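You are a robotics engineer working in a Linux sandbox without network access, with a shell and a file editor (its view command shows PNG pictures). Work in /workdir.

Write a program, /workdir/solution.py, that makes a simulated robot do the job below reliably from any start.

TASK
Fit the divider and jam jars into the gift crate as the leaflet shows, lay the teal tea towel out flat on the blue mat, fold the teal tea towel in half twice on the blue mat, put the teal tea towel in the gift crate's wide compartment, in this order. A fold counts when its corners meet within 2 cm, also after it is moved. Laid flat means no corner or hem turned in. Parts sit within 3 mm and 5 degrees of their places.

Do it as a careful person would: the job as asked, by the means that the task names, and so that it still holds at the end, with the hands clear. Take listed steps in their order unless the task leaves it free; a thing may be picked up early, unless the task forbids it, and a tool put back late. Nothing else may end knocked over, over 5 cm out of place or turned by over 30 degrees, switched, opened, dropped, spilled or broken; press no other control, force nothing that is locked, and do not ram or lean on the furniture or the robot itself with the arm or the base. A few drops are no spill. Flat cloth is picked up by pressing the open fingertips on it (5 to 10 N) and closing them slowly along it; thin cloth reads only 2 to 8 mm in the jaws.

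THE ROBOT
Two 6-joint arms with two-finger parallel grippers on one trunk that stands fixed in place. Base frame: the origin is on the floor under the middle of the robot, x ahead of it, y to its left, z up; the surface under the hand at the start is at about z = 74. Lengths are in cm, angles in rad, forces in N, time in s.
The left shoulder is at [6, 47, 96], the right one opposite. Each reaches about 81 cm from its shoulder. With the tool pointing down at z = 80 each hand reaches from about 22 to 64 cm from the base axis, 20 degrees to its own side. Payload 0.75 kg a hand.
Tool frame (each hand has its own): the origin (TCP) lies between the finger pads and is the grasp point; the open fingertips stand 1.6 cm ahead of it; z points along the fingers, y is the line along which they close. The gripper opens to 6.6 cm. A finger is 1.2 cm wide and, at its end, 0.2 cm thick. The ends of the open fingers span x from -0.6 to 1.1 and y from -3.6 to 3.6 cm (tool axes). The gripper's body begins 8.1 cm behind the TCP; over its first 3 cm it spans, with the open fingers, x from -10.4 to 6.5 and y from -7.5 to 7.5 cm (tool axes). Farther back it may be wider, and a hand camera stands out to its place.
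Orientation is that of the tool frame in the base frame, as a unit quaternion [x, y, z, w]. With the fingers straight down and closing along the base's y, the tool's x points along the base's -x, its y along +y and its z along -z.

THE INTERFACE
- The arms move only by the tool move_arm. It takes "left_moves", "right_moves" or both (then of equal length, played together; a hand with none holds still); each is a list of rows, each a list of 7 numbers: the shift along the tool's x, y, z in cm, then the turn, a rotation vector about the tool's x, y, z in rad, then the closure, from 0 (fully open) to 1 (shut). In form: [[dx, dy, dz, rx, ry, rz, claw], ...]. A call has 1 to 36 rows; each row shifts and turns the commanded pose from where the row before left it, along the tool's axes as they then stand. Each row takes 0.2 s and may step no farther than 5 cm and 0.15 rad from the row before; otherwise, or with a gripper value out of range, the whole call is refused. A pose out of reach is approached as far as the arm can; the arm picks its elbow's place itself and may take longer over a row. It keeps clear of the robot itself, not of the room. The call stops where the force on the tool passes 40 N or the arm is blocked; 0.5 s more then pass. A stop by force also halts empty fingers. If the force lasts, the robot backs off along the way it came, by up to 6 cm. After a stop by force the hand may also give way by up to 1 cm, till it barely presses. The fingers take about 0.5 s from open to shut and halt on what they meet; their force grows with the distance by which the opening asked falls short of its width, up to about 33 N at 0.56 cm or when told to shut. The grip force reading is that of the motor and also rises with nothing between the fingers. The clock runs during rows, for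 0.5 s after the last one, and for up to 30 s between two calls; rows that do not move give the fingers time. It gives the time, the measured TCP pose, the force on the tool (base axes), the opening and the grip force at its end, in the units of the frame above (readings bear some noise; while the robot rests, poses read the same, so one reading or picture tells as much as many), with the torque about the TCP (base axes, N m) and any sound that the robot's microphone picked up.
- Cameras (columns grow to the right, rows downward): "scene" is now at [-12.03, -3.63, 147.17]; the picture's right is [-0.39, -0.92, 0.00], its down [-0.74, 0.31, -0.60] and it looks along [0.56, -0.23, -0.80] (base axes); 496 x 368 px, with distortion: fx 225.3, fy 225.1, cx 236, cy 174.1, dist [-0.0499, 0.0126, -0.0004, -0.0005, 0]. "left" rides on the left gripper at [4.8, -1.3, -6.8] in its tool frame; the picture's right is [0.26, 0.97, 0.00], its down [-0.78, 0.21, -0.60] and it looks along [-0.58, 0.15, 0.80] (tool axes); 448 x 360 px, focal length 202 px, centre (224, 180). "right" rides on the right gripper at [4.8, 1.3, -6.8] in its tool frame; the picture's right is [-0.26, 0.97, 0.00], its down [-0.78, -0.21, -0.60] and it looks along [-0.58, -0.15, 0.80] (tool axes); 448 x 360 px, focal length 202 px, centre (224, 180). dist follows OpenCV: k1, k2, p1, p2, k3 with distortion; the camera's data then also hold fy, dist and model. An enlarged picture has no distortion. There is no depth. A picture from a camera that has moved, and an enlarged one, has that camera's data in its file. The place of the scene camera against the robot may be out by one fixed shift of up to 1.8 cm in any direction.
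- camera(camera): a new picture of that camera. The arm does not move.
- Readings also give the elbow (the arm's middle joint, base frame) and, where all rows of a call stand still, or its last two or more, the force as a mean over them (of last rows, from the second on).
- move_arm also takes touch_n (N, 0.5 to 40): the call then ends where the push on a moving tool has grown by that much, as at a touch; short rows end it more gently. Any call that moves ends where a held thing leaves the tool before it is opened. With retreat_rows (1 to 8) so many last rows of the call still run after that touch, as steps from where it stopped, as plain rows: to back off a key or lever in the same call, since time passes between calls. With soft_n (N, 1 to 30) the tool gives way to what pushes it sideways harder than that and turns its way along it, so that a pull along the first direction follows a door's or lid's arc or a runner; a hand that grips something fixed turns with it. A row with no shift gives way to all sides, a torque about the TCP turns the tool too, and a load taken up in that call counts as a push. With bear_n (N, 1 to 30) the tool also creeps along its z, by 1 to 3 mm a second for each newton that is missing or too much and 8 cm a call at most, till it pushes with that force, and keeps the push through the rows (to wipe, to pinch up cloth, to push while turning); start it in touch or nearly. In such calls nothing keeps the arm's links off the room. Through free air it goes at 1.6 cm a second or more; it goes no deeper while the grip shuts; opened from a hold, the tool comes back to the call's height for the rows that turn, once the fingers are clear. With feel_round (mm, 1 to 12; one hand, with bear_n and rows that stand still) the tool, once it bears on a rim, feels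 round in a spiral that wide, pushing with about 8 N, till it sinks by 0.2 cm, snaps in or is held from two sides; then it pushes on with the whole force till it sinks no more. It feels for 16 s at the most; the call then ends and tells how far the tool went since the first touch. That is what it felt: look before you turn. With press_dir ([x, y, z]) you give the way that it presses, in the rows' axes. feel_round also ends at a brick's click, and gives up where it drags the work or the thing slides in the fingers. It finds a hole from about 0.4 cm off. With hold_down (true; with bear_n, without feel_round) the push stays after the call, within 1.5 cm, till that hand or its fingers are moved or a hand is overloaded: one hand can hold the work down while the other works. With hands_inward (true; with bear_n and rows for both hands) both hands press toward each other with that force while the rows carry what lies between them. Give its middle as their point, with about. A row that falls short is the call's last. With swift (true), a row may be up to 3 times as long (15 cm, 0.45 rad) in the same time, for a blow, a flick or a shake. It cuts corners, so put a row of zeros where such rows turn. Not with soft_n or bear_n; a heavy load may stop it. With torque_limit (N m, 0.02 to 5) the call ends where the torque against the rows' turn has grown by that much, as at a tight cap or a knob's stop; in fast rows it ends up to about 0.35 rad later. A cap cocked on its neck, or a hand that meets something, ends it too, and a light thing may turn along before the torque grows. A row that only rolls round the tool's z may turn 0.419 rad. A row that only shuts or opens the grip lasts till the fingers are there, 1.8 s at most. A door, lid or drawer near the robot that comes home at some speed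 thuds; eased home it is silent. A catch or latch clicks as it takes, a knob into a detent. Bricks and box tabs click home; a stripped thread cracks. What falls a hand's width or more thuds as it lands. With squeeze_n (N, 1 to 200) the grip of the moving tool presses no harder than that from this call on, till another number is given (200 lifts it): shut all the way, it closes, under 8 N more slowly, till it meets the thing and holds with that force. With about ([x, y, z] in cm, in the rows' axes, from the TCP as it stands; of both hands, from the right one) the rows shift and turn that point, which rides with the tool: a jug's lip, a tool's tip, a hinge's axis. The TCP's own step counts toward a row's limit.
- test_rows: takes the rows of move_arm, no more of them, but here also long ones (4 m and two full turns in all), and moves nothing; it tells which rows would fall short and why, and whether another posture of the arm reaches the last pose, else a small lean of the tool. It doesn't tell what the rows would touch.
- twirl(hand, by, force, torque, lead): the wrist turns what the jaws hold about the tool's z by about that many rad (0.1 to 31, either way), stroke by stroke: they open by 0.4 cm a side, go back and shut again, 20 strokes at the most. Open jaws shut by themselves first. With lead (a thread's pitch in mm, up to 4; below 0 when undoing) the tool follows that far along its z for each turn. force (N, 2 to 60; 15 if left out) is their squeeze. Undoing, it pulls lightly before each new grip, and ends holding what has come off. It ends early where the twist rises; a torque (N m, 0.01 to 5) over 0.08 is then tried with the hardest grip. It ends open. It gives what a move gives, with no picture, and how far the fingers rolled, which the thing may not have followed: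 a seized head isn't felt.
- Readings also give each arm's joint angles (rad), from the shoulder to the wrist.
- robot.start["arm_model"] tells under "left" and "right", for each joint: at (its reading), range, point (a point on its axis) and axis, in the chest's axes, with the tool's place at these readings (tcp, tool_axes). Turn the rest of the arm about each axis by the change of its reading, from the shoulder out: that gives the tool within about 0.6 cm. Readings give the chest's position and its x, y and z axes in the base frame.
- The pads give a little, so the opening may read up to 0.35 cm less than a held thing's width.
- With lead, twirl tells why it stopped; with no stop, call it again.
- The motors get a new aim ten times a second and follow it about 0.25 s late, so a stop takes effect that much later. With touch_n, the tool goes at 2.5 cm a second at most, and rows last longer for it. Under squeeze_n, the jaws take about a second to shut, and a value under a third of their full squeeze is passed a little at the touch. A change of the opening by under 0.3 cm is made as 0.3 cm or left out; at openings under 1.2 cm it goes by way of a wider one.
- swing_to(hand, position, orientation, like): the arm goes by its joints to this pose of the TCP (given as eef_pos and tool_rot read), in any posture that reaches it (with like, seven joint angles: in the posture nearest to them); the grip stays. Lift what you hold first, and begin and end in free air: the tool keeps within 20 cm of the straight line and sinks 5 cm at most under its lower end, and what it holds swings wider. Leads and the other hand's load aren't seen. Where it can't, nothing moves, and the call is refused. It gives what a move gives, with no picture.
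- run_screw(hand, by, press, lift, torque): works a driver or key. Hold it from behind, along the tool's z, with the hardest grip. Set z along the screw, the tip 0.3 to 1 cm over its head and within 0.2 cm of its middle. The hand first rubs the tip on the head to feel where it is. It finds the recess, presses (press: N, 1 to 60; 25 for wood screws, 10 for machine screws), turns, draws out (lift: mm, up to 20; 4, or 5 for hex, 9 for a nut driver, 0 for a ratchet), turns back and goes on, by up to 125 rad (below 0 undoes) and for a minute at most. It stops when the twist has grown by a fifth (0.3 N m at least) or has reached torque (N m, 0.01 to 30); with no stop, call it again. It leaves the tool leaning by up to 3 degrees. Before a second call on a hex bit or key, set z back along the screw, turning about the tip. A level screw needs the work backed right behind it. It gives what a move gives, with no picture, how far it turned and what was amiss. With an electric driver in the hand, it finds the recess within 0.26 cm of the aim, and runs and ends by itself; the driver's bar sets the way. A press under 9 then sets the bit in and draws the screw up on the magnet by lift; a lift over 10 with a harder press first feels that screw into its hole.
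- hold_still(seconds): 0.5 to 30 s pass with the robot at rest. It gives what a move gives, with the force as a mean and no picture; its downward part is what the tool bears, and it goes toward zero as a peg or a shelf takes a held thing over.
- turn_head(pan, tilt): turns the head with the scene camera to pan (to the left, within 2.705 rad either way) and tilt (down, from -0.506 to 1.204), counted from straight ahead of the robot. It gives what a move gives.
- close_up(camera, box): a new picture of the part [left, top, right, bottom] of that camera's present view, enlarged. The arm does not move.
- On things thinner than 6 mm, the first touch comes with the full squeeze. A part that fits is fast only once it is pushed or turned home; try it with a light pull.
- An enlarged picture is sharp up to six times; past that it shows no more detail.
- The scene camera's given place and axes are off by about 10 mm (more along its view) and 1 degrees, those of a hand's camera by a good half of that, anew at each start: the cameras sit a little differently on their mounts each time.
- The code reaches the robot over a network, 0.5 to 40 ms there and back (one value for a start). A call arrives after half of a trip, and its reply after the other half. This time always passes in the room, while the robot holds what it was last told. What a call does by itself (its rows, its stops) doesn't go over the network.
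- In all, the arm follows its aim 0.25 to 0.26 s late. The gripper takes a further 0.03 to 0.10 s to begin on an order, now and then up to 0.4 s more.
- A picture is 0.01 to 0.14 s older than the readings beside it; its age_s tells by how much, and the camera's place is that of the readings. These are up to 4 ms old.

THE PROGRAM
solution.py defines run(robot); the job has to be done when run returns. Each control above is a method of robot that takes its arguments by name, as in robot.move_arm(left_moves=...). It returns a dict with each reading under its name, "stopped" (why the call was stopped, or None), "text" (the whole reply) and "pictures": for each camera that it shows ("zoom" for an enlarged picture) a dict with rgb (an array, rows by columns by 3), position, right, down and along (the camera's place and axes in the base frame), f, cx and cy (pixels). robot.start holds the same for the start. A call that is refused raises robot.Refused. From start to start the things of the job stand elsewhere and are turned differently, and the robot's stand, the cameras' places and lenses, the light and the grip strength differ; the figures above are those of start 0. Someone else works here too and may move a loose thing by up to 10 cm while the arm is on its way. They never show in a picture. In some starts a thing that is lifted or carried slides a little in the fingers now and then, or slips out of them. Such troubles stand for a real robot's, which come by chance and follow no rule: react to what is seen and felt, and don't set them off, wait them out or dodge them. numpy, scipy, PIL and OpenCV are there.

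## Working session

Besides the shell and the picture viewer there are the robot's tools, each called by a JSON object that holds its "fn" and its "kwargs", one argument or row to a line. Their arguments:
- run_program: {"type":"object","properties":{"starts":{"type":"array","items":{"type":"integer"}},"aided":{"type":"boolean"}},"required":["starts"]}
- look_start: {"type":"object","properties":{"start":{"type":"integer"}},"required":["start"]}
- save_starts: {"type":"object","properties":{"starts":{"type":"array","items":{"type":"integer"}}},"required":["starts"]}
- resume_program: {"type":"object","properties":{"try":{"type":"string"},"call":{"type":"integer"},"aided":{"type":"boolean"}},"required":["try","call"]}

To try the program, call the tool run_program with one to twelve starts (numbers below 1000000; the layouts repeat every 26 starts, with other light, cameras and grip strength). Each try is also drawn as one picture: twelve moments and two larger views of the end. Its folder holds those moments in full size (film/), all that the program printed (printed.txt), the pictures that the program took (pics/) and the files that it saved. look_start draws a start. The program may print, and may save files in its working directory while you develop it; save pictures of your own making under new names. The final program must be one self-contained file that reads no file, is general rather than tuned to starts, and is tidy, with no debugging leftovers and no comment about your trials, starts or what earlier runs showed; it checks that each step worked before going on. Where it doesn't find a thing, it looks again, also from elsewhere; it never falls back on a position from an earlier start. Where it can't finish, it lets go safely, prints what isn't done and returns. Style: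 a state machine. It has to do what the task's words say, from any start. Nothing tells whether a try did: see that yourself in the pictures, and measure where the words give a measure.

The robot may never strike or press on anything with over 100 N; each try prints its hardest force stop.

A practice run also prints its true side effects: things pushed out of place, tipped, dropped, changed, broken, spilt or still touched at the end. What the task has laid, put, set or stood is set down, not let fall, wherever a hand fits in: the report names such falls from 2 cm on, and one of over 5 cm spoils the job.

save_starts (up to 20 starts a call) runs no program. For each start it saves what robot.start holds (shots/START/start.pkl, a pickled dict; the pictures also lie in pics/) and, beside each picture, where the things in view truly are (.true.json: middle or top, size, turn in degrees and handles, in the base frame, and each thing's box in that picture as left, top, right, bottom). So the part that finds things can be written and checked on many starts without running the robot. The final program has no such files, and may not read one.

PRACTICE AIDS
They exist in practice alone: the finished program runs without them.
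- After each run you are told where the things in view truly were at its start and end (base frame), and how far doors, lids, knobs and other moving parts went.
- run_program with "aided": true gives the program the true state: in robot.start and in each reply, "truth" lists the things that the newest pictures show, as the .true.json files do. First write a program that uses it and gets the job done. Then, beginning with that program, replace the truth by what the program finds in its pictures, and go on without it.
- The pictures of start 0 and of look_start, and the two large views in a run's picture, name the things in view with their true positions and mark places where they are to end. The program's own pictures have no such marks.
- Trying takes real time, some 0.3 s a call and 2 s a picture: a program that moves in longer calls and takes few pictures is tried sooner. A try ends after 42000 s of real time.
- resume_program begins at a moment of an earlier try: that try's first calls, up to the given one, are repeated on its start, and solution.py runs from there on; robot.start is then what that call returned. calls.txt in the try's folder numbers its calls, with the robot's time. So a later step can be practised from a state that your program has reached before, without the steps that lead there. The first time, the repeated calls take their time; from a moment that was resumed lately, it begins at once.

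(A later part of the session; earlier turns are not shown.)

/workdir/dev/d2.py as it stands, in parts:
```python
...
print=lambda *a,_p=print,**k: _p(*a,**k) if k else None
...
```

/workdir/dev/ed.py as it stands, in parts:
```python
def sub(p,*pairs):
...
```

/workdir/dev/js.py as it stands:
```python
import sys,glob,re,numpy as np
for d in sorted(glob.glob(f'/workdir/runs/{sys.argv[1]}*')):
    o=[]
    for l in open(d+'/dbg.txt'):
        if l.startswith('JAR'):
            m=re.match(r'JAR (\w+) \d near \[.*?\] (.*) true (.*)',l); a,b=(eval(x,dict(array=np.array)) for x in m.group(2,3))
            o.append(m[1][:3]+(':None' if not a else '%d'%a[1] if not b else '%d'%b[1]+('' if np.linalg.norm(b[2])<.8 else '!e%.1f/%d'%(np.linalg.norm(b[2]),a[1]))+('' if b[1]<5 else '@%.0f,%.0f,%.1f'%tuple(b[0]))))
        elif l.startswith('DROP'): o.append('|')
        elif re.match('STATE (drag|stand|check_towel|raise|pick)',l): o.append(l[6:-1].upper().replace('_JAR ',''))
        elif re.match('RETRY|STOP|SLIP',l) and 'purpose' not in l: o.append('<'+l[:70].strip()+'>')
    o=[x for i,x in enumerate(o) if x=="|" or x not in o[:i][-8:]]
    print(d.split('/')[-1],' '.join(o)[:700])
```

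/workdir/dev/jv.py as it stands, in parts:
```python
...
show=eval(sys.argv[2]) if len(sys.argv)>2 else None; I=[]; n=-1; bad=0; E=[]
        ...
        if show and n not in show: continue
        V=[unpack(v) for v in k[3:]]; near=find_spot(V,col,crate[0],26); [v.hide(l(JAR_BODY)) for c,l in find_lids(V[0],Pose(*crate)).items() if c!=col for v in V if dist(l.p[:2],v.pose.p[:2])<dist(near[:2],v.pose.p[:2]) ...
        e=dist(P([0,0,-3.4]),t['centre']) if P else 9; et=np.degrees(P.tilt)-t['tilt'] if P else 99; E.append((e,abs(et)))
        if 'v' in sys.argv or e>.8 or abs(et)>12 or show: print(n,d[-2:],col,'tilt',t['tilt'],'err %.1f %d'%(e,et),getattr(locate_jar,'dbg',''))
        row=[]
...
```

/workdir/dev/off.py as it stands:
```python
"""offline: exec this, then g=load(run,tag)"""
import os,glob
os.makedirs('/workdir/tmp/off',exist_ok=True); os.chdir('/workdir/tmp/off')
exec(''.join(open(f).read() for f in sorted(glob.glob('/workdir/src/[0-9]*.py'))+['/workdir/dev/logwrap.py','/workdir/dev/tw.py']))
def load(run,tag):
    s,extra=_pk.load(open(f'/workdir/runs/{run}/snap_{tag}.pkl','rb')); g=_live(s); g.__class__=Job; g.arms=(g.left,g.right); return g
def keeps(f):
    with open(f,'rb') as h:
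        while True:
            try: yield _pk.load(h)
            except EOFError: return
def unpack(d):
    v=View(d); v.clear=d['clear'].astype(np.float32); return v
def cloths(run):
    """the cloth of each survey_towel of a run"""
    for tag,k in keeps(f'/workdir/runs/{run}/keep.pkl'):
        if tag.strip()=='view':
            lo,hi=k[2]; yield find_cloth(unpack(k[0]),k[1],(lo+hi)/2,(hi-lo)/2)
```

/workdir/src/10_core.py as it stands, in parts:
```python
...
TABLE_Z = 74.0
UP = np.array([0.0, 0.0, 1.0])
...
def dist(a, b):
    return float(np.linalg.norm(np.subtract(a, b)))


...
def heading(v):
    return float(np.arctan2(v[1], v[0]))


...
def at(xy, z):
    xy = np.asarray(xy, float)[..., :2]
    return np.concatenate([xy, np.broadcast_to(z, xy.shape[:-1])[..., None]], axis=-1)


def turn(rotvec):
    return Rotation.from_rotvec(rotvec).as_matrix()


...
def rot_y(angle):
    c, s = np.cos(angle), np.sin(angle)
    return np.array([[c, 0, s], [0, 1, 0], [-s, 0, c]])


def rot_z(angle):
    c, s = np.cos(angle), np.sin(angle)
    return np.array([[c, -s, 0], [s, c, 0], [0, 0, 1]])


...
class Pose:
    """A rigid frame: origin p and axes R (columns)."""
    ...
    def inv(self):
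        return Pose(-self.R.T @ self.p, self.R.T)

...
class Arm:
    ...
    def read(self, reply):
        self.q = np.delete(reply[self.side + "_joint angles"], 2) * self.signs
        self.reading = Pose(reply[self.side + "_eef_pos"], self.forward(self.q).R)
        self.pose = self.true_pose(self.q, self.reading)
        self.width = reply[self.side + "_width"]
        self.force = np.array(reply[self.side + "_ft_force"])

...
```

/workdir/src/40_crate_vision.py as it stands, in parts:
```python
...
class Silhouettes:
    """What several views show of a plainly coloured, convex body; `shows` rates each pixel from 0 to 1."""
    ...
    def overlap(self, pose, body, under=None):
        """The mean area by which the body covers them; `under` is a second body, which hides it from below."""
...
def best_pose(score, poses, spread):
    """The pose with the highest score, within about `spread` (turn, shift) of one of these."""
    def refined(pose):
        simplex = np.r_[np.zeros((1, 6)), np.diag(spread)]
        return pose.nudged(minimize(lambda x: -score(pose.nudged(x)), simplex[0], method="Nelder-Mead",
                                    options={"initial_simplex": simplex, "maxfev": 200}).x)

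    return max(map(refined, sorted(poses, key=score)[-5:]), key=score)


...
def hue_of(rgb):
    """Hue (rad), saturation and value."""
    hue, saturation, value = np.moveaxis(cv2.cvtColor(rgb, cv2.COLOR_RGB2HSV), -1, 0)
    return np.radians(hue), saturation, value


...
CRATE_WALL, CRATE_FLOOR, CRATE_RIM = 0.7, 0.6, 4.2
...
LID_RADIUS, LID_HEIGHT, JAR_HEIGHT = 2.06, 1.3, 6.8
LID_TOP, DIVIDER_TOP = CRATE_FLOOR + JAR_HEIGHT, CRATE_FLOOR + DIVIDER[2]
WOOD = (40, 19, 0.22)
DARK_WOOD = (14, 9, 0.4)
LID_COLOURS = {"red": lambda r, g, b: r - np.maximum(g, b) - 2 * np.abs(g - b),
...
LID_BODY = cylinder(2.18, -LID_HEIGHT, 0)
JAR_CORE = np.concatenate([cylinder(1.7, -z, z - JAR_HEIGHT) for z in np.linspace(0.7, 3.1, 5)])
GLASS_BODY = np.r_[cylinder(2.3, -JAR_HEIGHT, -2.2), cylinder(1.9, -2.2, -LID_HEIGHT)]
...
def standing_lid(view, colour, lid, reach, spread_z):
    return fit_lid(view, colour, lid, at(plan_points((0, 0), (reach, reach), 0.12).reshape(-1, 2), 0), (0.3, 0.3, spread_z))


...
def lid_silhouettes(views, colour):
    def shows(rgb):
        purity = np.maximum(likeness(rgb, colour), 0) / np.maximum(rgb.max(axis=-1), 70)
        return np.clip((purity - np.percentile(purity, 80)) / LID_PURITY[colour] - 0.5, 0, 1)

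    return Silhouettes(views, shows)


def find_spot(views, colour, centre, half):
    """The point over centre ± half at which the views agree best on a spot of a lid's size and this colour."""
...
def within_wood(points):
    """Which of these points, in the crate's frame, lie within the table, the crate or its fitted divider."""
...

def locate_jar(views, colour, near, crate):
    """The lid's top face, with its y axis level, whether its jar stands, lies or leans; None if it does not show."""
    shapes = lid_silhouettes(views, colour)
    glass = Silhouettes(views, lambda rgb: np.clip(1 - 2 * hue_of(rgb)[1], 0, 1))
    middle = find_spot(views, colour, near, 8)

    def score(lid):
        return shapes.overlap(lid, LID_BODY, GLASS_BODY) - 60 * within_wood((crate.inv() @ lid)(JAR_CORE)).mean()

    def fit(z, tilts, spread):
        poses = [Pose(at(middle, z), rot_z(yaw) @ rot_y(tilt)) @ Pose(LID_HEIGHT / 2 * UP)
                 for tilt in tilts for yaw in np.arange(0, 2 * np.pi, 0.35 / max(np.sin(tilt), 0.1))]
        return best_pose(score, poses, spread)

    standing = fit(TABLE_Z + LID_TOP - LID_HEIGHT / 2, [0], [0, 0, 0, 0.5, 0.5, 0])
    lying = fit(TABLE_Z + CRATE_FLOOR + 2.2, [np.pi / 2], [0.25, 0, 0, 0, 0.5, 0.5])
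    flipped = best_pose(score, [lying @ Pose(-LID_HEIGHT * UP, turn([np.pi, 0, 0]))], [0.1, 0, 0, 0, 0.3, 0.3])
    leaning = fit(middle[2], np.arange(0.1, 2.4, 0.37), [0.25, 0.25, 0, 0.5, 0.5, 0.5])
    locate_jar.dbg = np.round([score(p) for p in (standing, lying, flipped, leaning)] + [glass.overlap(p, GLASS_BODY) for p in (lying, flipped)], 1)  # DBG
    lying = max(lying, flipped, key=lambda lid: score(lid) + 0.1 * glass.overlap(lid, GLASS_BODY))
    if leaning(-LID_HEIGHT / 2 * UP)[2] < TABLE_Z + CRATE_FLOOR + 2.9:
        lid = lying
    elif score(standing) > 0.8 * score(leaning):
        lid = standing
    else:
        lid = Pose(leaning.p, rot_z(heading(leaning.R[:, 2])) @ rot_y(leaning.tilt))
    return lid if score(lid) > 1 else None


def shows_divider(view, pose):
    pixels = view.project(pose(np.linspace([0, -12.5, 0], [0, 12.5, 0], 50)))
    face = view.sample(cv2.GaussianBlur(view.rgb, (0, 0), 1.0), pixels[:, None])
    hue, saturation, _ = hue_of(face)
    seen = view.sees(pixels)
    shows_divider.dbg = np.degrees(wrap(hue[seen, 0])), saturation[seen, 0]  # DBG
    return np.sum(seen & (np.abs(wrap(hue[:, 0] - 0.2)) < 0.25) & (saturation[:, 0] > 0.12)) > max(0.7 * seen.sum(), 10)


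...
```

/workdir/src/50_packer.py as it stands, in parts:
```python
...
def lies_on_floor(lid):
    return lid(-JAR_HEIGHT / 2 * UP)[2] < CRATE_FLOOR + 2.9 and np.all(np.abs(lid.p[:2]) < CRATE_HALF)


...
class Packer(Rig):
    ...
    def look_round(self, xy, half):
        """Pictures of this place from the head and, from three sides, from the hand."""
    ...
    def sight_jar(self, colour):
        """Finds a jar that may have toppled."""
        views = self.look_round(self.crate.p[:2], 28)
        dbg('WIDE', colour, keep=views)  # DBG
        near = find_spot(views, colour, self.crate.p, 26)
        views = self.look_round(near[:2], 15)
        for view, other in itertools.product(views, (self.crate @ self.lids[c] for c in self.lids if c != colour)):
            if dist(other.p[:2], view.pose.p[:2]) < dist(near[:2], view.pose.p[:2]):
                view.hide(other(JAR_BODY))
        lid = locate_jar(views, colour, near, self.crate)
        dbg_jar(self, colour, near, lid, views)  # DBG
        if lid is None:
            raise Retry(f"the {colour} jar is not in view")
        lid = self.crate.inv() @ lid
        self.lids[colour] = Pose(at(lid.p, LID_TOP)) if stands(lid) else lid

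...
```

{"fn": "run_program", "kwargs": {
  "starts": [41,7,2,209,524,3,16],
  "aided": true
}}

```text
start 41: the program ran to its end; ended at 1419 s after 773 calls; force stops 0; side effects: none; picture: runs/230_start41/film.png
truly, at the start (base frame, cm): crate divider middle [51.0, -53.6, 77.0], turned 111.0 degrees; strawberry jam jar middle [42.5, -44.3, 78.0], turned 111.0 degrees; quince jam jar middle [40.9, -51.9, 78.0], turned 111.0 degrees; gooseberry jam jar middle [50.9, -41.0, 78.0], turned 111.0 degrees; rhubarb jam jar middle [57.3, -45.5, 78.0], turned 111.0 degrees; blackberry jam jar middle [49.1, -48.7, 78.0], turned 111.0 degrees; teal tea towel middle [47.2, 18.5, 75.5], its own corners [[54.6, 1.9, 74.1], [67.5, 13.2, 74.1], [27.9, 21.2, 74.1], [34.3, 10.1, 74.1]], 37% lying open; blue mat top [45.0, -7.0, 74.0], turned -90.0 degrees; gift crate's wide compartment top [48.8, -48.0, 74.6], turned 111.0 degrees; gift crate middle [50.1, -51.3, 76.1], turned 111.0 degrees
truly, at the end (base frame, cm): crate divider middle [53.9, -58.6, 77.0], turned 112.0 degrees; strawberry jam jar middle [65.1, -57.9, 78.0], turned -109.0 degrees; quince jam jar middle [60.1, -59.8, 78.0], turned -177.0 degrees; gooseberry jam jar middle [55.0, -61.7, 78.0], turned -95.0 degrees; rhubarb jam jar middle [50.0, -63.8, 78.0], turned 89.0 degrees; blackberry jam jar middle [45.3, -65.8, 78.0], turned -176.0 degrees; teal tea towel middle [47.2, 18.5, 75.5], its own corners [[54.6, 1.9, 74.1], [67.5, 13.2, 74.1], [27.9, 21.2, 74.1], [34.3, 10.1, 74.1]], 37% lying open; blue mat top [45.0, -7.0, 74.0], turned -90.0 degrees; gift crate's wide compartment top [49.7, -48.1, 74.6], turned 112.0 degrees; gift crate middle [51.0, -51.5, 76.1], turned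 112.0 degrees

start 7: the program ran to its end; ended at 2582 s after 1283 calls; force stops 0; side effects: none; picture: runs/230_start7/film.png
truly, at the start (base frame, cm): crate divider middle [53.8, -39.8, 77.0], turned -86.0 degrees; strawberry jam jar middle [59.1, -51.3, 78.0], turned -86.0 degrees; quince jam jar middle [63.0, -44.5, 78.0], turned -86.0 degrees; gooseberry jam jar middle [50.2, -51.9, 78.0], turned -86.0 degrees; rhubarb jam jar middle [45.4, -45.7, 78.0], turned -86.0 degrees; blackberry jam jar middle [54.2, -45.1, 78.0], turned -86.0 degrees; teal tea towel middle [40.3, 27.7, 75.4], its own corners [[51.6, 13.1, 74.1], [61.3, 27.3, 74.1], [20.9, 25.6, 74.1], [29.0, 16.1, 74.1]], 37% lying open; blue mat top [45.0, 3.0, 74.0], turned -90.0 degrees; gift crate's wide compartment top [54.2, -45.9, 74.6], turned -86.0 degrees; gift crate middle [54.0, -42.3, 76.1], turned -86.0 degrees
truly, at the end (base frame, cm): crate divider middle [53.1, -34.4, 77.0], turned -86.0 degrees; strawberry jam jar middle [42.3, -31.6, 78.0], turned 116.0 degrees; quince jam jar middle [47.8, -31.4, 78.0], turned 128.0 degrees; gooseberry jam jar middle [52.9, -30.9, 78.0], turned 22.0 degrees; rhubarb jam jar middle [58.2, -30.4, 78.0], turned -63.0 degrees; blackberry jam jar middle [63.5, -30.1, 78.0], turned -66.0 degrees; teal tea towel middle [40.3, 27.7, 75.4], its own corners [[51.6, 13.1, 74.1], [61.3, 27.3, 74.1], [20.9, 25.6, 74.1], [29.0, 16.1, 74.1]], 37% lying open; blue mat top [45.0, 3.0, 74.0], turned -90.0 degrees; gift crate's wide compartment top [54.0, -45.6, 74.6], turned -86.0 degrees; gift crate middle [53.7, -42.0, 76.1], turned -86.0 degrees

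start 2: the program ran to its end; ended at 666 s after 398 calls; force stops 0; side effects: none; picture: runs/230_start2/film.png
truly, at the start (base frame, cm): crate divider middle [50.6, -40.5, 77.0], turned -5.0 degrees; strawberry jam jar middle [62.7, -37.0, 78.0], turned -5.0 degrees; quince jam jar middle [56.6, -32.2, 78.0], turned -5.0 degrees; gooseberry jam jar middle [62.0, -45.9, 78.0], turned -5.0 degrees; rhubarb jam jar middle [55.2, -49.7, 78.0], turned -5.0 degrees; blackberry jam jar middle [55.9, -40.9, 78.0], turned -5.0 degrees; teal tea towel middle [47.5, 28.4, 75.5], its own corners [[52.0, 10.7, 74.1], [66.6, 19.8, 74.1], [28.9, 34.3, 74.1], [33.5, 22.2, 74.1]], 37% lying open; blue mat top [45.0, 3.0, 74.0], turned -90.0 degrees; gift crate's wide compartment top [56.7, -41.0, 74.6], turned -5.0 degrees; gift crate middle [53.1, -40.7, 76.1], turned -5.0 degrees
truly, at the end (base frame, cm): crate divider middle [45.2, -40.1, 77.0], turned -5.0 degrees; strawberry jam jar middle [40.8, -50.1, 78.0], turned 78.0 degrees; quince jam jar middle [41.3, -45.1, 78.0], turned -9.0 degrees; gooseberry jam jar middle [41.8, -39.8, 78.0], turned -5.0 degrees; rhubarb jam jar middle [42.2, -34.5, 78.0], turned -48.0 degrees; blackberry jam jar middle [42.7, -29.2, 78.0], turned -2.0 degrees; teal tea towel middle [47.5, 28.4, 75.5], its own corners [[52.0, 10.7, 74.1], [66.6, 19.8, 74.1], [28.9, 34.3, 74.1], [33.5, 22.2, 74.1]], 37% lying open; blue mat top [45.0, 3.0, 74.0], turned -90.0 degrees; gift crate's wide compartment top [56.4, -40.9, 74.6], turned -5.0 degrees; gift crate middle [52.8, -40.6, 76.1], turned -5.0 degrees

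start 209: the program ran to its end; ended at 805 s after 494 calls; force stops 0; side effects: none; picture: runs/230_start209/film.png
truly, at the start (base frame, cm): crate divider middle [37.8, -46.5, 77.0], turned -14.0 degrees; strawberry jam jar middle [50.3, -44.9, 78.0], turned -14.0 degrees; quince jam jar middle [45.0, -39.2, 78.0], turned -14.0 degrees; gooseberry jam jar middle [48.2, -53.7, 78.0], turned -14.0 degrees; rhubarb jam jar middle [40.8, -56.3, 78.0], turned -14.0 degrees; blackberry jam jar middle [42.9, -47.8, 78.0], turned -14.0 degrees; teal tea towel middle [44.0, 20.8, 75.5], its own corners [[54.7, 6.0, 74.1], [65.0, 19.7, 74.1], [24.6, 19.6, 74.1], [32.3, 9.9, 74.1]], 37% lying open; blue mat top [45.0, -7.0, 74.0], turned -90.0 degrees; gift crate's wide compartment top [43.7, -47.9, 74.6], turned -14.0 degrees; gift crate middle [40.2, -47.1, 76.1], turned -14.0 degrees
truly, at the end (base frame, cm): crate divider middle [32.5, -45.5, 77.0], turned -13.0 degrees; strawberry jam jar middle [26.8, -55.0, 78.0], turned -6.0 degrees; quince jam jar middle [28.0, -49.9, 78.0], turned -10.0 degrees; gooseberry jam jar middle [29.0, -44.8, 78.0], turned -13.0 degrees; rhubarb jam jar middle [30.4, -39.6, 78.0], turned -12.0 degrees; blackberry jam jar middle [31.4, -34.3, 78.0], turned 33.0 degrees; teal tea towel middle [44.0, 20.8, 75.5], its own corners [[54.7, 6.0, 74.1], [65.0, 19.7, 74.1], [24.6, 19.6, 74.1], [32.3, 9.9, 74.1]], 37% lying open; blue mat top [45.0, -7.0, 74.0], turned -90.0 degrees; gift crate's wide compartment top [43.5, -48.0, 74.6], turned -13.0 degrees; gift crate middle [40.0, -47.2, 76.1], turned -13.0 degrees

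start 524: the program ran to its end; ended at 1213 s after 712 calls; force stops 0; side effects: none; picture: runs/230_start524/film.png
truly, at the start (base frame, cm): crate divider middle [43.0, -48.0, 77.0], turned -90.0 degrees; strawberry jam jar middle [47.5, -59.8, 78.0], turned -90.0 degrees; quince jam jar middle [51.8, -53.3, 78.0], turned -90.0 degrees; gooseberry jam jar middle [38.5, -59.8, 78.0], turned -90.0 degrees; rhubarb jam jar middle [34.2, -53.3, 78.0], turned -90.0 degrees; blackberry jam jar middle [43.0, -53.3, 78.0], turned -90.0 degrees; teal tea towel middle [46.3, 22.7, 75.5], its own corners [[56.2, 7.4, 74.1], [67.2, 20.7, 74.1], [26.8, 22.4, 74.1], [35.0, 12.3, 74.1]], 37% lying open; blue mat top [45.0, -7.0, 74.0], turned -90.0 degrees; gift crate's wide compartment top [43.0, -54.1, 74.6], turned -90.0 degrees; gift crate middle [43.0, -50.5, 76.1], turned -90.0 degrees
truly, at the end (base frame, cm): crate divider middle [42.9, -42.6, 77.0], turned -90.0 degrees; strawberry jam jar middle [21.1, -48.6, 76.2], turned -77.0 degrees; quince jam jar middle [37.6, -38.9, 78.0], turned -90.0 degrees; gooseberry jam jar middle [38.6, -59.4, 78.0], turned -90.0 degrees; rhubarb jam jar middle [48.2, -38.8, 78.0], turned -90.0 degrees; blackberry jam jar middle [53.6, -38.8, 78.0], turned -89.0 degrees; teal tea towel middle [46.3, 22.7, 75.5], its own corners [[56.2, 7.4, 74.1], [67.2, 20.7, 74.1], [26.8, 22.4, 74.1], [35.0, 12.3, 74.1]], 37% lying open; blue mat top [45.0, -7.0, 74.0], turned -90.0 degrees; gift crate's wide compartment top [43.1, -53.7, 74.6], turned -90.0 degrees; gift crate middle [43.1, -50.1, 76.1], turned -90.0 degrees

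start 3: the program ran to its end; ended at 906 s after 515 calls; force stops 0; side effects: none; picture: runs/230_start3/film.png
truly, at the start (base frame, cm): crate divider middle [41.2, -50.1, 77.0], turned 91.0 degrees; strawberry jam jar middle [36.6, -38.4, 78.0], turned 91.0 degrees; quince jam jar middle [32.4, -44.9, 78.0], turned 91.0 degrees; gooseberry jam jar middle [45.6, -38.2, 78.0], turned 91.0 degrees; rhubarb jam jar middle [50.0, -44.7, 78.0], turned 91.0 degrees; blackberry jam jar middle [41.2, -44.8, 78.0], turned 91.0 degrees; teal tea towel middle [44.6, 17.2, 75.5], its own corners [[54.7, 1.9, 74.1], [65.5, 15.2, 74.1], [25.1, 16.7, 74.1], [33.4, 6.8, 74.1]], 37% lying open; blue mat top [45.0, -7.0, 74.0], turned -90.0 degrees; gift crate middle [41.2, -47.6, 76.1], turned 91.0 degrees; jam gift leaflet middle [75.8, -32.7, 87.3], turned -92.0 degrees
truly, at the end (base frame, cm): crate divider middle [41.2, -55.5, 77.0], turned 91.0 degrees; strawberry jam jar middle [36.5, -38.7, 78.0], turned 91.0 degrees; quince jam jar middle [46.8, -59.0, 78.0], turned 91.0 degrees; gooseberry jam jar middle [45.5, -38.5, 78.0], turned 91.0 degrees; rhubarb jam jar middle [36.1, -59.1, 78.0], turned 92.0 degrees; blackberry jam jar middle [42.9, -49.9, 78.0], turned 96.0 degrees; teal tea towel middle [44.6, 17.2, 75.5], its own corners [[54.7, 1.9, 74.1], [65.5, 15.2, 74.1], [25.1, 16.7, 74.1], [33.4, 6.8, 74.1]], 37% lying open; blue mat top [45.0, -7.0, 74.0], turned -90.0 degrees; gift crate's wide compartment top [41.1, -44.3, 74.6], turned 91.0 degrees; gift crate middle [41.2, -47.9, 76.1], turned 91.0 degrees

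start 16: the program ran to its end; ended at 922 s after 540 calls; force stops 0; side effects: none; picture: runs/230_start16/film.png
truly, at the start (base frame, cm): crate divider middle [47.0, -41.7, 77.0], turned -99.0 degrees; strawberry jam jar middle [49.7, -54.1, 78.0], turned -99.0 degrees; quince jam jar middle [54.9, -48.3, 78.0], turned -99.0 degrees; gooseberry jam jar middle [40.8, -52.7, 78.0], turned -99.0 degrees; rhubarb jam jar middle [37.5, -45.7, 78.0], turned -99.0 degrees; blackberry jam jar middle [46.2, -47.0, 78.0], turned -99.0 degrees; teal tea towel middle [42.2, 23.7, 75.5], its own corners [[54.1, 9.9, 74.1], [63.2, 24.4, 74.1], [23.0, 20.7, 74.1], [32.5, 12.0, 74.1]], 37% lying open; blue mat top [40.0, -2.0, 74.0], turned -90.0 degrees; gift crate's wide compartment top [46.1, -47.7, 74.6], turned -99.0 degrees; gift crate middle [46.6, -44.2, 76.1], turned -99.0 degrees
truly, at the end (base frame, cm): crate divider middle [47.7, -36.5, 77.0], turned -98.0 degrees; strawberry jam jar middle [37.9, -31.3, 78.0], turned -99.0 degrees; quince jam jar middle [43.2, -32.2, 78.0], turned 98.0 degrees; gooseberry jam jar middle [48.2, -32.8, 78.0], turned 155.0 degrees; rhubarb jam jar middle [53.5, -33.6, 78.0], turned -99.0 degrees; blackberry jam jar middle [58.6, -34.6, 78.0], turned -98.0 degrees; teal tea towel middle [42.2, 23.7, 75.5], its own corners [[54.1, 9.9, 74.1], [63.2, 24.4, 74.1], [23.0, 20.7, 74.1], [32.5, 12.0, 74.1]], 37% lying open; blue mat top [40.0, -2.0, 74.0], turned -90.0 degrees; gift crate's wide compartment top [46.1, -47.5, 74.6], turned -98.0 degrees; gift crate middle [46.6, -44.0, 76.1], turned -98.0 degrees
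```

```bash
cd /workdir && python3 dev/js.py 230
```

```text
230_start16 | pur0!e0.9/0 | pin0!e1.0/0 | yel91!e1.0/90@-1,0,2.8 | red0!e0.9/0 yel91!e1.1/90@-1,0,2.8 | yel91!e1.0/90@-1,-0,2.8 gre92@-4,-9,2.8 STAND335 yel0!e0.9/0 DRAG425 gre91@-2,-5,2.8 STAND448 gre92!e1.1/90@3,1,2.8 STAND481 gre0!e1.0/0 CHECK_TOWEL 540
230_start2 | pur0 | pin70@-12,1,5.8 STAND163 pin0 | yel0 | red65@-12,-10,5.6 STAND294 red0 | gre0 CHECK_TOWEL 398
230_start209 | pur62@-12,10,5.5 STAND110 pur0 | pin0 <RETRY place_jars the pink jar does not go into its pocket> <STOP stopped in row 5 (right hand): the held thing left the tool; the> <SLIP [-1.87 -4.44 13.68]> <RETRY place_jars a part slipped out of the fingers> | yel0 <SLIP [-4.97  0.84 13.97]> | red0 | gre0 CHECK_TOWEL 494
230_start3 | yel0 | pin0 | pur0!e1.1/29 STAND214 pur0!e1.1/28 STAND244 STAND274 pur0!e1.0/28 STAND304 pur0!e1.0/29 STAND334 STAND364 pur0!e1.2/29 STAND394 pur0!e1.2/28 STAND424 STAND454 pur0!e1.3/29 STAND484
230_start41 <STOP stopped in row 6 (right hand): the held thing left the tool; the> <SLIP [-2.47 -0.08 11.72]> <RETRY place_divider a part slipped out of the fingers> | pin91@-26,1,2.2 STAND121 pin91@1,-9,2.9 | yel62@-12,-1,5.5 pin91@1,-9,2.8 STAND202 yel0 | pur50@-12,9,5.3 STAND319 pur0 | red91@-2,-4,2.8 | red91@-2,-5,2.8 gre91@5,2,2.8 pin91@1,-10,2.8 STAND500 pin0 STAND631 red0 STAND722 gre0 CHECK_TOWEL 773
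230_start524 | pin0 | yel0 | pur0 | <STOP short (block) ["row 16 (row 16: the arm would meet the robot's bo> <RETRY check_strays a hand was held up on its way> <STOP short (block) ["row 17 (row 17: the arm would meet the robot's bo> red91@-2,-22,2.2 STAND385 <STOP short (block) ["row 7 (row 7: the arm would meet the robot's body> <RETRY stand_jar a hand was held up on its way> STAND411 <STOP short (block) ["row 16 (row 16: the arm would meet the robot's bo> <RETRY check_strays a hand was held up on its way> STAND457 STAND483 STAND509 <STOP short (block) ["row 16 (row 16: the arm would meet the robot's bo> <RETRY check_strays a hand was held up on its way> STAND575 <STOP short (block) ["row 17 (row 17: th
230_start7 | pur92@-2,2,2.8 | pin91@-3,-10,2.8 | yel91@2,-2,2.8 pur90@2,9,2.8 | red91@-3,0,2.8 yel91@5,-1,2.8 | yel90@5,-1,2.8 gre91@1,-5,2.8 pin91@-3,-11,2.8 STAND406 pur0 STAND594 red0 gre91@1,-6,2.8 pin90@-3,-11,2.8 <STOP stopped in row 7 (right hand): the held thing left the tool; the> <SLIP [ 9.59  9.33 16.32]> <RETRY place_jars a part slipped out of the fingers> red91@9,3,2.8 STAND748 <STOP stopped in row 8 (right hand): the held thing left the tool; the> <SLIP [ 8.28  0.65 13.17]> <RETRY stand_jar a part slipped out of the fingers> red91@9,2,2.8 yel90@4,-1,2.8 STAND822 red0 yel91@3,0,2.8 STAND980 yel0 gre91@1,-7,2.8 STAND1113 gre0 pin91@-3,-11,2.8 DRAG1204 pin91@-3,-8,2.8 STAND1230 pin0 CHECK_TO
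```

```bash
cd /workdir && python3 dev/jv.py '230_start3' '[0,1,2]' | cut -c1-90
```

```text
0 t3 yellow tilt 0 err 0.2 0 [ 11.3   1.    1.2  11.6 -29.7 -27.2]
1 t3 pink tilt 0 err 0.2 0 [ 11.3   1.1   0.8  11.6 -28.8 -25.1]
2 t3 purple tilt 0 err 1.1 29 [  6.5  -1.   -1.6   8.4 -23.7 -22.3]
3 median [0.21 0.  ] p90 [ 0.93 23.42] 1.2s
```

View /workdir/tmp/m.png

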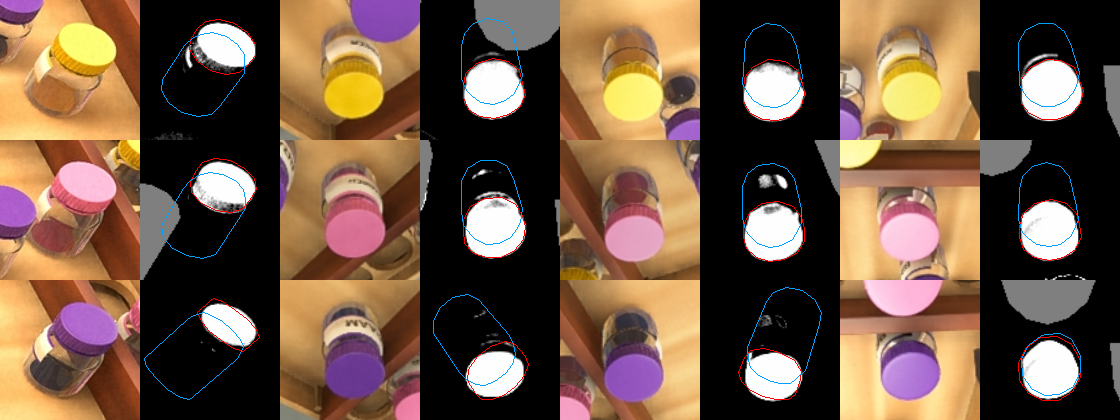

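```bash
cd /workdir && cat > tmp/a.py <<'E'
exec(open('/workdir/dev/off.py').read()); U=[];T=[]
for d in sorted(glob.glob('/workdir/runs/22[7-9]*')+glob.glob('/workdir/runs/230*')):
    seen=set()
    for tag,k in keeps(d+'/keep.pkl'):
        if not tag.startswith('JAR') or not k[2]: continue
        col=tag.split()[1]; near,crate,t=k[:3]; key=(col,*np.round(np.array(t['centre'])/1.5))
        if key in seen or t['tilt']>85: continue
        seen.add(key); V=[unpack(v) for v in k[3:]]; m=find_spot(V,col,near,8)
        L=[standing_lid(v,col,Pose(at(m,TABLE_Z+LID_TOP)),1.2,.03) for v in V]; P=np.array([l.p for l in L if l])
        s='%d:%.2f'%(len(P),np.linalg.norm(P-P.mean(0),axis=1).mean()) if len(P) else '0'
        (U if t['tilt']<5 and t['centre'][2]<78.5 else T).append(s if t['tilt']<5 and t['centre'][2]<78.5 else '%s(t%d)'%(s,t['tilt']))
print(*U);print(*T)
E
python3 tmp/a.py
```

```text
4:0.10 4:0.07 4:0.13 4:0.14 4:0.04 4:0.09 4:0.07 4:0.12 4:0.06 3:0.12 4:0.09 4:0.23 4:0.25 4:0.23 4:0.11 4:0.12 4:0.15 4:0.10 4:0.25 4:0.09 4:0.16 4:0.06 4:0.14 4:0.18 4:0.09 4:0.09 4:0.08 4:0.17 4:0.16 4:0.15 4:0.16 4:0.17 4:0.12 4:0.16 4:0.15 4:0.16 4:0.16 4:0.14 4:0.12 4:0.14 4:0.30 4:0.21 4:0.14 4:0.09 4:0.11 4:0.11 4:0.15 2:0.12 4:0.11 4:0.14 4:0.10 4:0.12 4:0.12 4:0.09 4:0.22 4:0.15 4:0.12 4:0.20 4:0.26 4:0.15 4:0.14 4:0.13 4:0.17 4:0.34 4:0.36 4:0.24 4:0.28 4:0.28 4:0.18 4:0.15 4:0.11 4:0.14 4:0.15 4:0.11 4:0.10 4:0.17 4:0.16 4:0.17 4:0.10 4:0.21 4:0.16 4:0.18 4:0.14 4:0.25 4:0.22 4:0.33 4:0.25 4:0.21 4:0.19 4:0.12 4:0.23 4:0.23
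2:0.78(t58) 0(t0) 1:0.00(t45) 0(t56) 1:0.00(t58) 0(t65) 1:0.00(t60) 0(t69) 0(t65) 1:0.00(t68) 1:0.00(t32) 2:0.24(t31) 0(t0) 2:0.05(t70) 2:0.52(t65) 3:0.23(t62) 1:0.00(t62) 1:0.00(t50)
```

```bash
cd /workdir && cat > tmp/e.py <<'E'
exec(open('/workdir/dev/ed.py').read())
sub('src/40_crate_vision.py',
(("def locate_jar(","def shows_divider"),'''def locate_standing_jar(views, colour, spot, crate):
    """The lid's top face if the views agree that its jar stands upright under this spot, where there is room for it."""
    lids = [standing_lid(view, colour, Pose(at(spot, TABLE_Z + LID_TOP)), 1.2, 0.03) for view in views]
    places = np.array([lid.p for lid in lids if lid])
    if len(places) < max(2, len(views) - 1) or np.linalg.norm(places.std(axis=0)) > 0.5:
        return None
    lid = Pose(places.mean(axis=0), crate.R)
    return None if within_wood((crate.inv() @ lid)(JAR_CORE)).mean() > 0.04 else lid


def locate_toppled_jar(views, colour, spot, crate):
    """The top face, with its y axis level, of the lid at this spot if its jar lies or leans; None if it does not show."""
    shapes = lid_silhouettes(views, colour)
    glass = Silhouettes(views, lambda rgb: np.clip(1 - 2 * hue_of(rgb)[1], 0, 1))

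    def score(lid):
        return shapes.overlap(lid, LID_BODY, GLASS_BODY) - 60 * within_wood((crate.inv() @ lid)(JAR_CORE)).mean()

    def fit(z, tilts, spread):
        poses = [Pose(at(spot, z), rot_z(yaw) @ rot_y(tilt)) @ Pose(LID_HEIGHT / 2 * UP)
                 for tilt in tilts for yaw in np.arange(0, 2 * np.pi, 0.35 / np.sin(tilt))]
        return best_pose(score, poses, spread)

    lid = fit(spot[2], np.arange(0.1, 2.4, 0.37), [0.25, 0.25, 0, 0.5, 0.5, 0.5])
    if lid(-LID_HEIGHT / 2 * UP)[2] < TABLE_Z + LYING_HEIGHT + 0.7:
        lid = fit(TABLE_Z + LYING_HEIGHT, [np.pi / 2], [0.25, 0, 0, 0, 0.5, 0.5])
        reverse = best_pose(score, [lid @ Pose(-LID_HEIGHT * UP, turn([np.pi, 0, 0]))], [0.1, 0, 0, 0, 0.3, 0.3])
        lid = max(lid, reverse, key=lambda pose: score(pose) + 0.1 * glass.overlap(pose, GLASS_BODY))
    return Pose(lid.p, rot_z(heading(lid.R[:, 2])) @ rot_y(lid.tilt)) if score(lid) > 1.4 else None


'''),
("WOOD = (40, 19, 0.22)\nDARK","LYING_HEIGHT = CRATE_FLOOR + 2.2\nWOOD = (40, 19, 0.22)\nDARK"))
sub('src/50_packer.py',
("""        views = self.look_round(near[:2], 15)
""","""        views = self.look_round(near[:2], 15)
        spot = find_spot(views, colour, near, 8)
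"""),("< dist(near[:2], view","< dist(spot[:2], view"),
("locate_jar(views, colour, near, self.crate)","locate_standing_jar(views, colour, spot, self.crate) or locate_toppled_jar(views, colour, spot, self.crate)"),
("< CRATE_FLOOR + 2.9 and","< LYING_HEIGHT + 0.7 and"))
sub('dev/jv.py',("locate_jar(V,col,near,Pose(*crate))","locate_standing_jar(V,col,near,Pose(*crate)) or locate_toppled_jar(V,col,near,Pose(*crate))"),(",getattr(locate_jar,'dbg','')",""),("e>.8","e>1.3"))
E
python3 tmp/e.py; python3 dev/jv.py '227*,228*,229*,230*' | cut -c1-90; grep -A3 "STATE stand_jar 121" runs/230_start41/dbg.txt; grep -E "divider|SLIP|RETRY" runs/215_start41/dbg.txt | head -12 | cut -c1-200
```

```text
9 32 pink tilt 91 err 5.3 -1
30 15 red tilt 92 err 5.5 -2
59 38 pink tilt 65 err 4.8 16
76 t7 yellow tilt 69 err 9.0 99
90 t2 yellow tilt 65 err 9.0 99
101 20 yellow tilt 0 err 2.6 54
105 38 red tilt 91 err 9.0 99
118 41 pink tilt 92 err 5.5 -2
145 t2 red tilt 65 err 0.4 12
148 09 purple tilt 62 err 4.0 16
193 median [0.34 1.  ] p90 [0.73 2.  ] 0.1s
STATE stand_jar 121
SNAP 121 call 121
righting 1.5707963267948966 [ 1.    0.   -0.02] [ 0.55 -9.  ]
take 4.35 [-0.    0.14 -0.19]
divider at [[array([-2.43,  0.08,  5.43,  0.  ]), array([-2.53,  0.06,  5.42, -0.  ])], [array([-0.33,  1.61,  7.43,  0.  ]), array([-1.95, -0.32,  7.42,  0.  ])], [array([0.93, 2.54, 8.63, 0.  ]), ar
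STATE place_divider 50
SLIP [-2.53 -0.04 11.54]
RETRY place_divider a part slipped out of the fingers
divider at [[array([-4.52,  0.47,  5.43,  0.  ]), None], [None, None], [None, array([-4.08,  3.45,  8.63,  0.  ])]]
STATE place_divider 62
RETRY place_divider the grip missed
divider at [[None, array([-4.29, -0.04,  5.43, -0.  ])], [None, None], [None, None]]
STATE place_divider 76
RETRY place_divider the grip missed
divider at [[None, array([-1.3 ,  1.  ,  5.43, -0.01])], [None, None], [None, array([-0.57, -0.86,  8.63, -0.01])]]
STATE place_divider 90
```

```bash
cd /workdir && python3 dev/jv.py '227*,228*,229*,230*' '[101,105,148]' | cut -c1-90
```

```text
101 20 yellow tilt 0 err 2.6 54
105 38 red tilt 91 err 9.0 99
148 09 purple tilt 62 err 4.0 16
3 median [ 3.98 54.31] p90 [ 8.   90.06] 0.6s
```

View /workdir/tmp/m.png

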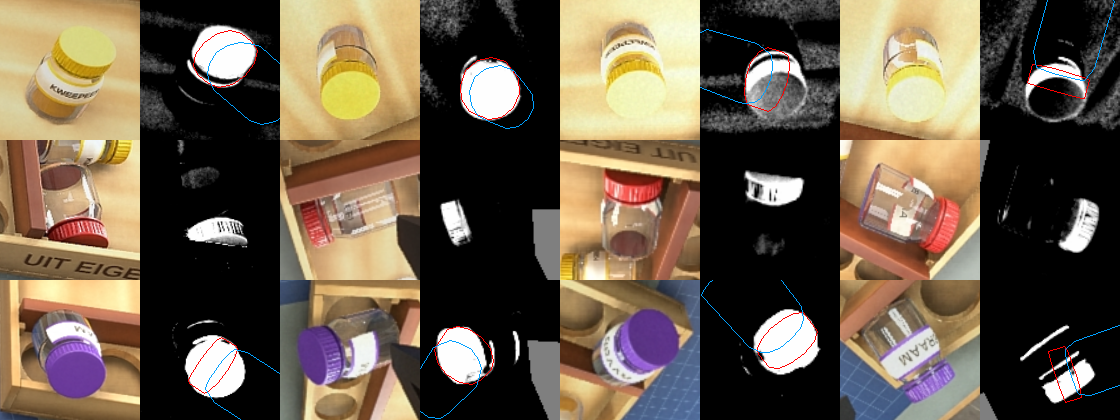

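```bash
cd /workdir && cat > tmp/e.py <<'E'
exec(open('/workdir/dev/ed.py').read())
sub('src/40_crate_vision.py',("len(places) < max(2, len(views) - 1) or np.linalg.norm(places.std(axis=0)) > 0.5","len(places) < 2 or np.linalg.norm(places.std(axis=0)) > 0.13 * len(places)"),
("score(lid) > 1.4","score(lid) > 0.9"),("- 60 * within_wood((crate.inv() @ lid)(JAR_CORE)).mean()","- min(3, 60 * within_wood((crate.inv() @ lid)(JAR_CORE)).mean())"),
("    return max(map(refined, sorted(poses, key=score)[-5:]), key=score)","    return refined(max(map(refined, sorted(poses, key=score)[-8:]), key=score))"))
E
python3 tmp/e.py; python3 dev/jv.py '227*,228*,229*,230*' | cut -c1-90; python3 dev/sl.py 2 | tail -30 | cut -c1-150
```

```text
9 32 pink tilt 91 err 5.3 -1
30 15 red tilt 92 err 5.5 -2
59 38 pink tilt 65 err 4.8 17
76 t7 yellow tilt 69 err 9.0 99
90 t2 yellow tilt 65 err 9.0 99
105 38 red tilt 91 err 9.0 99
118 41 pink tilt 92 err 5.5 -2
131 t7 red tilt 92 err 9.0 99
136 16 green tilt 92 err 6.5 -1
145 t2 red tilt 65 err 0.4 12
193 median [0.34 0.5 ] p90 [0.74 2.  ] 0.1s
210_start14 grip# 1 crate divi call 53 after 2.2s row 6  / 6 hand [-2.5, 0.0, 11.0] -> [-2.5, -0.1, 3.0] {'tilt': 0}
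210_start14 grip# 4 rhubarb ja call 116 after 2.2s row 5  / 7 hand [2.6, -8.6, 12.7] -> [2.6, -8.5, 4.0] {'tilt': 0}
210_start2 grip# 1 crate divi call 54 after 3.5s  / 6 hand [-7.7, -0.1, 11.0] -> [-6.7, 0.0, 6.2] {'tilt': 0}
210_start20 grip# 6 gooseberry call 167 after 2.1s row 5  / 7 hand [9.3, -4.6, 12.2] -> [9.4, -4.5, 4.0] {'tilt': 0}
211_start2 grip# 1 crate divi call 20 after 1.7s  / 6 hand [-8.2, 0.1, 12.5] -> [-11.0, -0.1, 3.8] {'tilt': 90}
215_start32 grip# 5 strawberry call 155 after 4.8s row 9  / 11 hand [-7.3, -7.5, 15.2] -> [-1.8, 2.0, 2.8] {'tilt': 91}
215_start35 grip# 1 crate divi call 56 after 2.0s row 5  / 6 hand [-2.4, -0.1, 10.5] -> [-2.4, -0.0, 3.0] {'tilt': 0}
215_start41 grip# 1 crate divi call 56 after 2.2s row 6  / 6 hand [-2.5, -0.1, 11.5] -> [-4.4, 0.1, 2.7] {'tilt': 45}
226_start41 grip# 5 strawberry call 128 after 2.2s row 6  / 7 hand [9.4, 4.5, 14.1] -> [9.3, 4.4, 4.0] {'tilt': 0}
229_start20 grip# 10 strawberry call 424 after 2.1s row 5  / 7 hand [0.7, -6.3, 12.8] -> [0.6, -5.9, 4.0] {'tilt': 0}
229_start20 grip# 11 strawberry call 485 after 2.6s row 7  / 7 hand [0.5, -6.0, 15.3] -> [0.3, -5.4, 4.0] {'tilt': 0}
229_start20 grip# 16 quince jam call 755 after 2.0s row 5  / 7 hand [3.2, 0.4, 12.8] -> [3.1, 0.3, 4.0] {'tilt': 0}
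230_start209 grip# 7 rhubarb ja call 266 after 2.1s row 5  / 7 hand [-1.6, -4.2, 11.8] -> [-1.6, -4.0, 4.0] {'tilt': 0}
230_start209 grip# 10 quince jam call 346 after 2.1s row 5  / 7 hand [-4.5, 0.8, 12.2] -> [-4.8, 0.8, 4.0] {'tilt': 0}
230_start41 grip# 1 crate divi call 56 after 2.3s row 6  / 6 hand [-2.5, -0.2, 11.7] -> [-2.5, -0.0, 3.0] {'tilt': 0}
230_start7 grip# 10 strawberry call 681 after 2.7s row 7  / 7 hand [9.4, 9.2, 16.0] -> [9.2, 3.0, 2.8] {'tilt': 91}
230_start7 grip# 11 strawberry call 754 after 2.6s row 8  / 11 hand [9.2, 1.3, 12.1] -> [9.2, 2.3, 2.8] {'tilt': 91}
```

```bash
cd /workdir && cat > tmp/e.py <<'E'
exec(open('/workdir/dev/ed.py').read())
sub('src/40_crate_vision.py',("if score(lid) > 0.9","if shapes.overlap(lid, LID_BODY, GLASS_BODY) > 0.9"),
("score(pose) + 0.1 * glass.overlap(pose, GLASS_BODY)","score(pose) + 0.06 * glass.overlap(pose, GLASS_BODY)"),("min(3, 60 *","min(4, 60 *"))
E
python3 tmp/e.py; python3 dev/jv.py '227*,228*,229*,230*' | cut -c1-90; python3 - <<'E'
import cv2,glob,numpy as np
F=[sorted(glob.glob(f'/workdir/runs/{r}/pics/*{c}.png'))[i] for r,c,i in (('215_start41','zoom',7),('215_start41','zoom',-1),('211_start2','zoom',-1))]
print(F); cv2.imwrite('/workdir/tmp/m.png',np.hstack([cv2.resize(cv2.imread(f),(400,300)) for f in F]))
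E
```

```text
9 32 pink tilt 91 err 5.3 -1
30 15 red tilt 92 err 5.5 -2
46 32 green tilt 91 err 5.5 -1
47 32 purple tilt 91 err 5.3 -1
53 32 purple tilt 91 err 5.3 -1
57 32 purple tilt 91 err 5.3 -1
59 38 pink tilt 65 err 4.8 17
76 t7 yellow tilt 69 err 9.0 99
90 t2 yellow tilt 65 err 9.0 99
118 41 pink tilt 92 err 5.5 -2
145 t2 red tilt 65 err 0.4 12
193 median [0.34 0.5 ] p90 [0.66 2.  ] 0.1s
['/workdir/runs/215_start41/pics/087_zoom.png', '/workdir/runs/215_start41/pics/190_zoom.png', '/workdir/runs/211_start2/pics/306_zoom.png']
```

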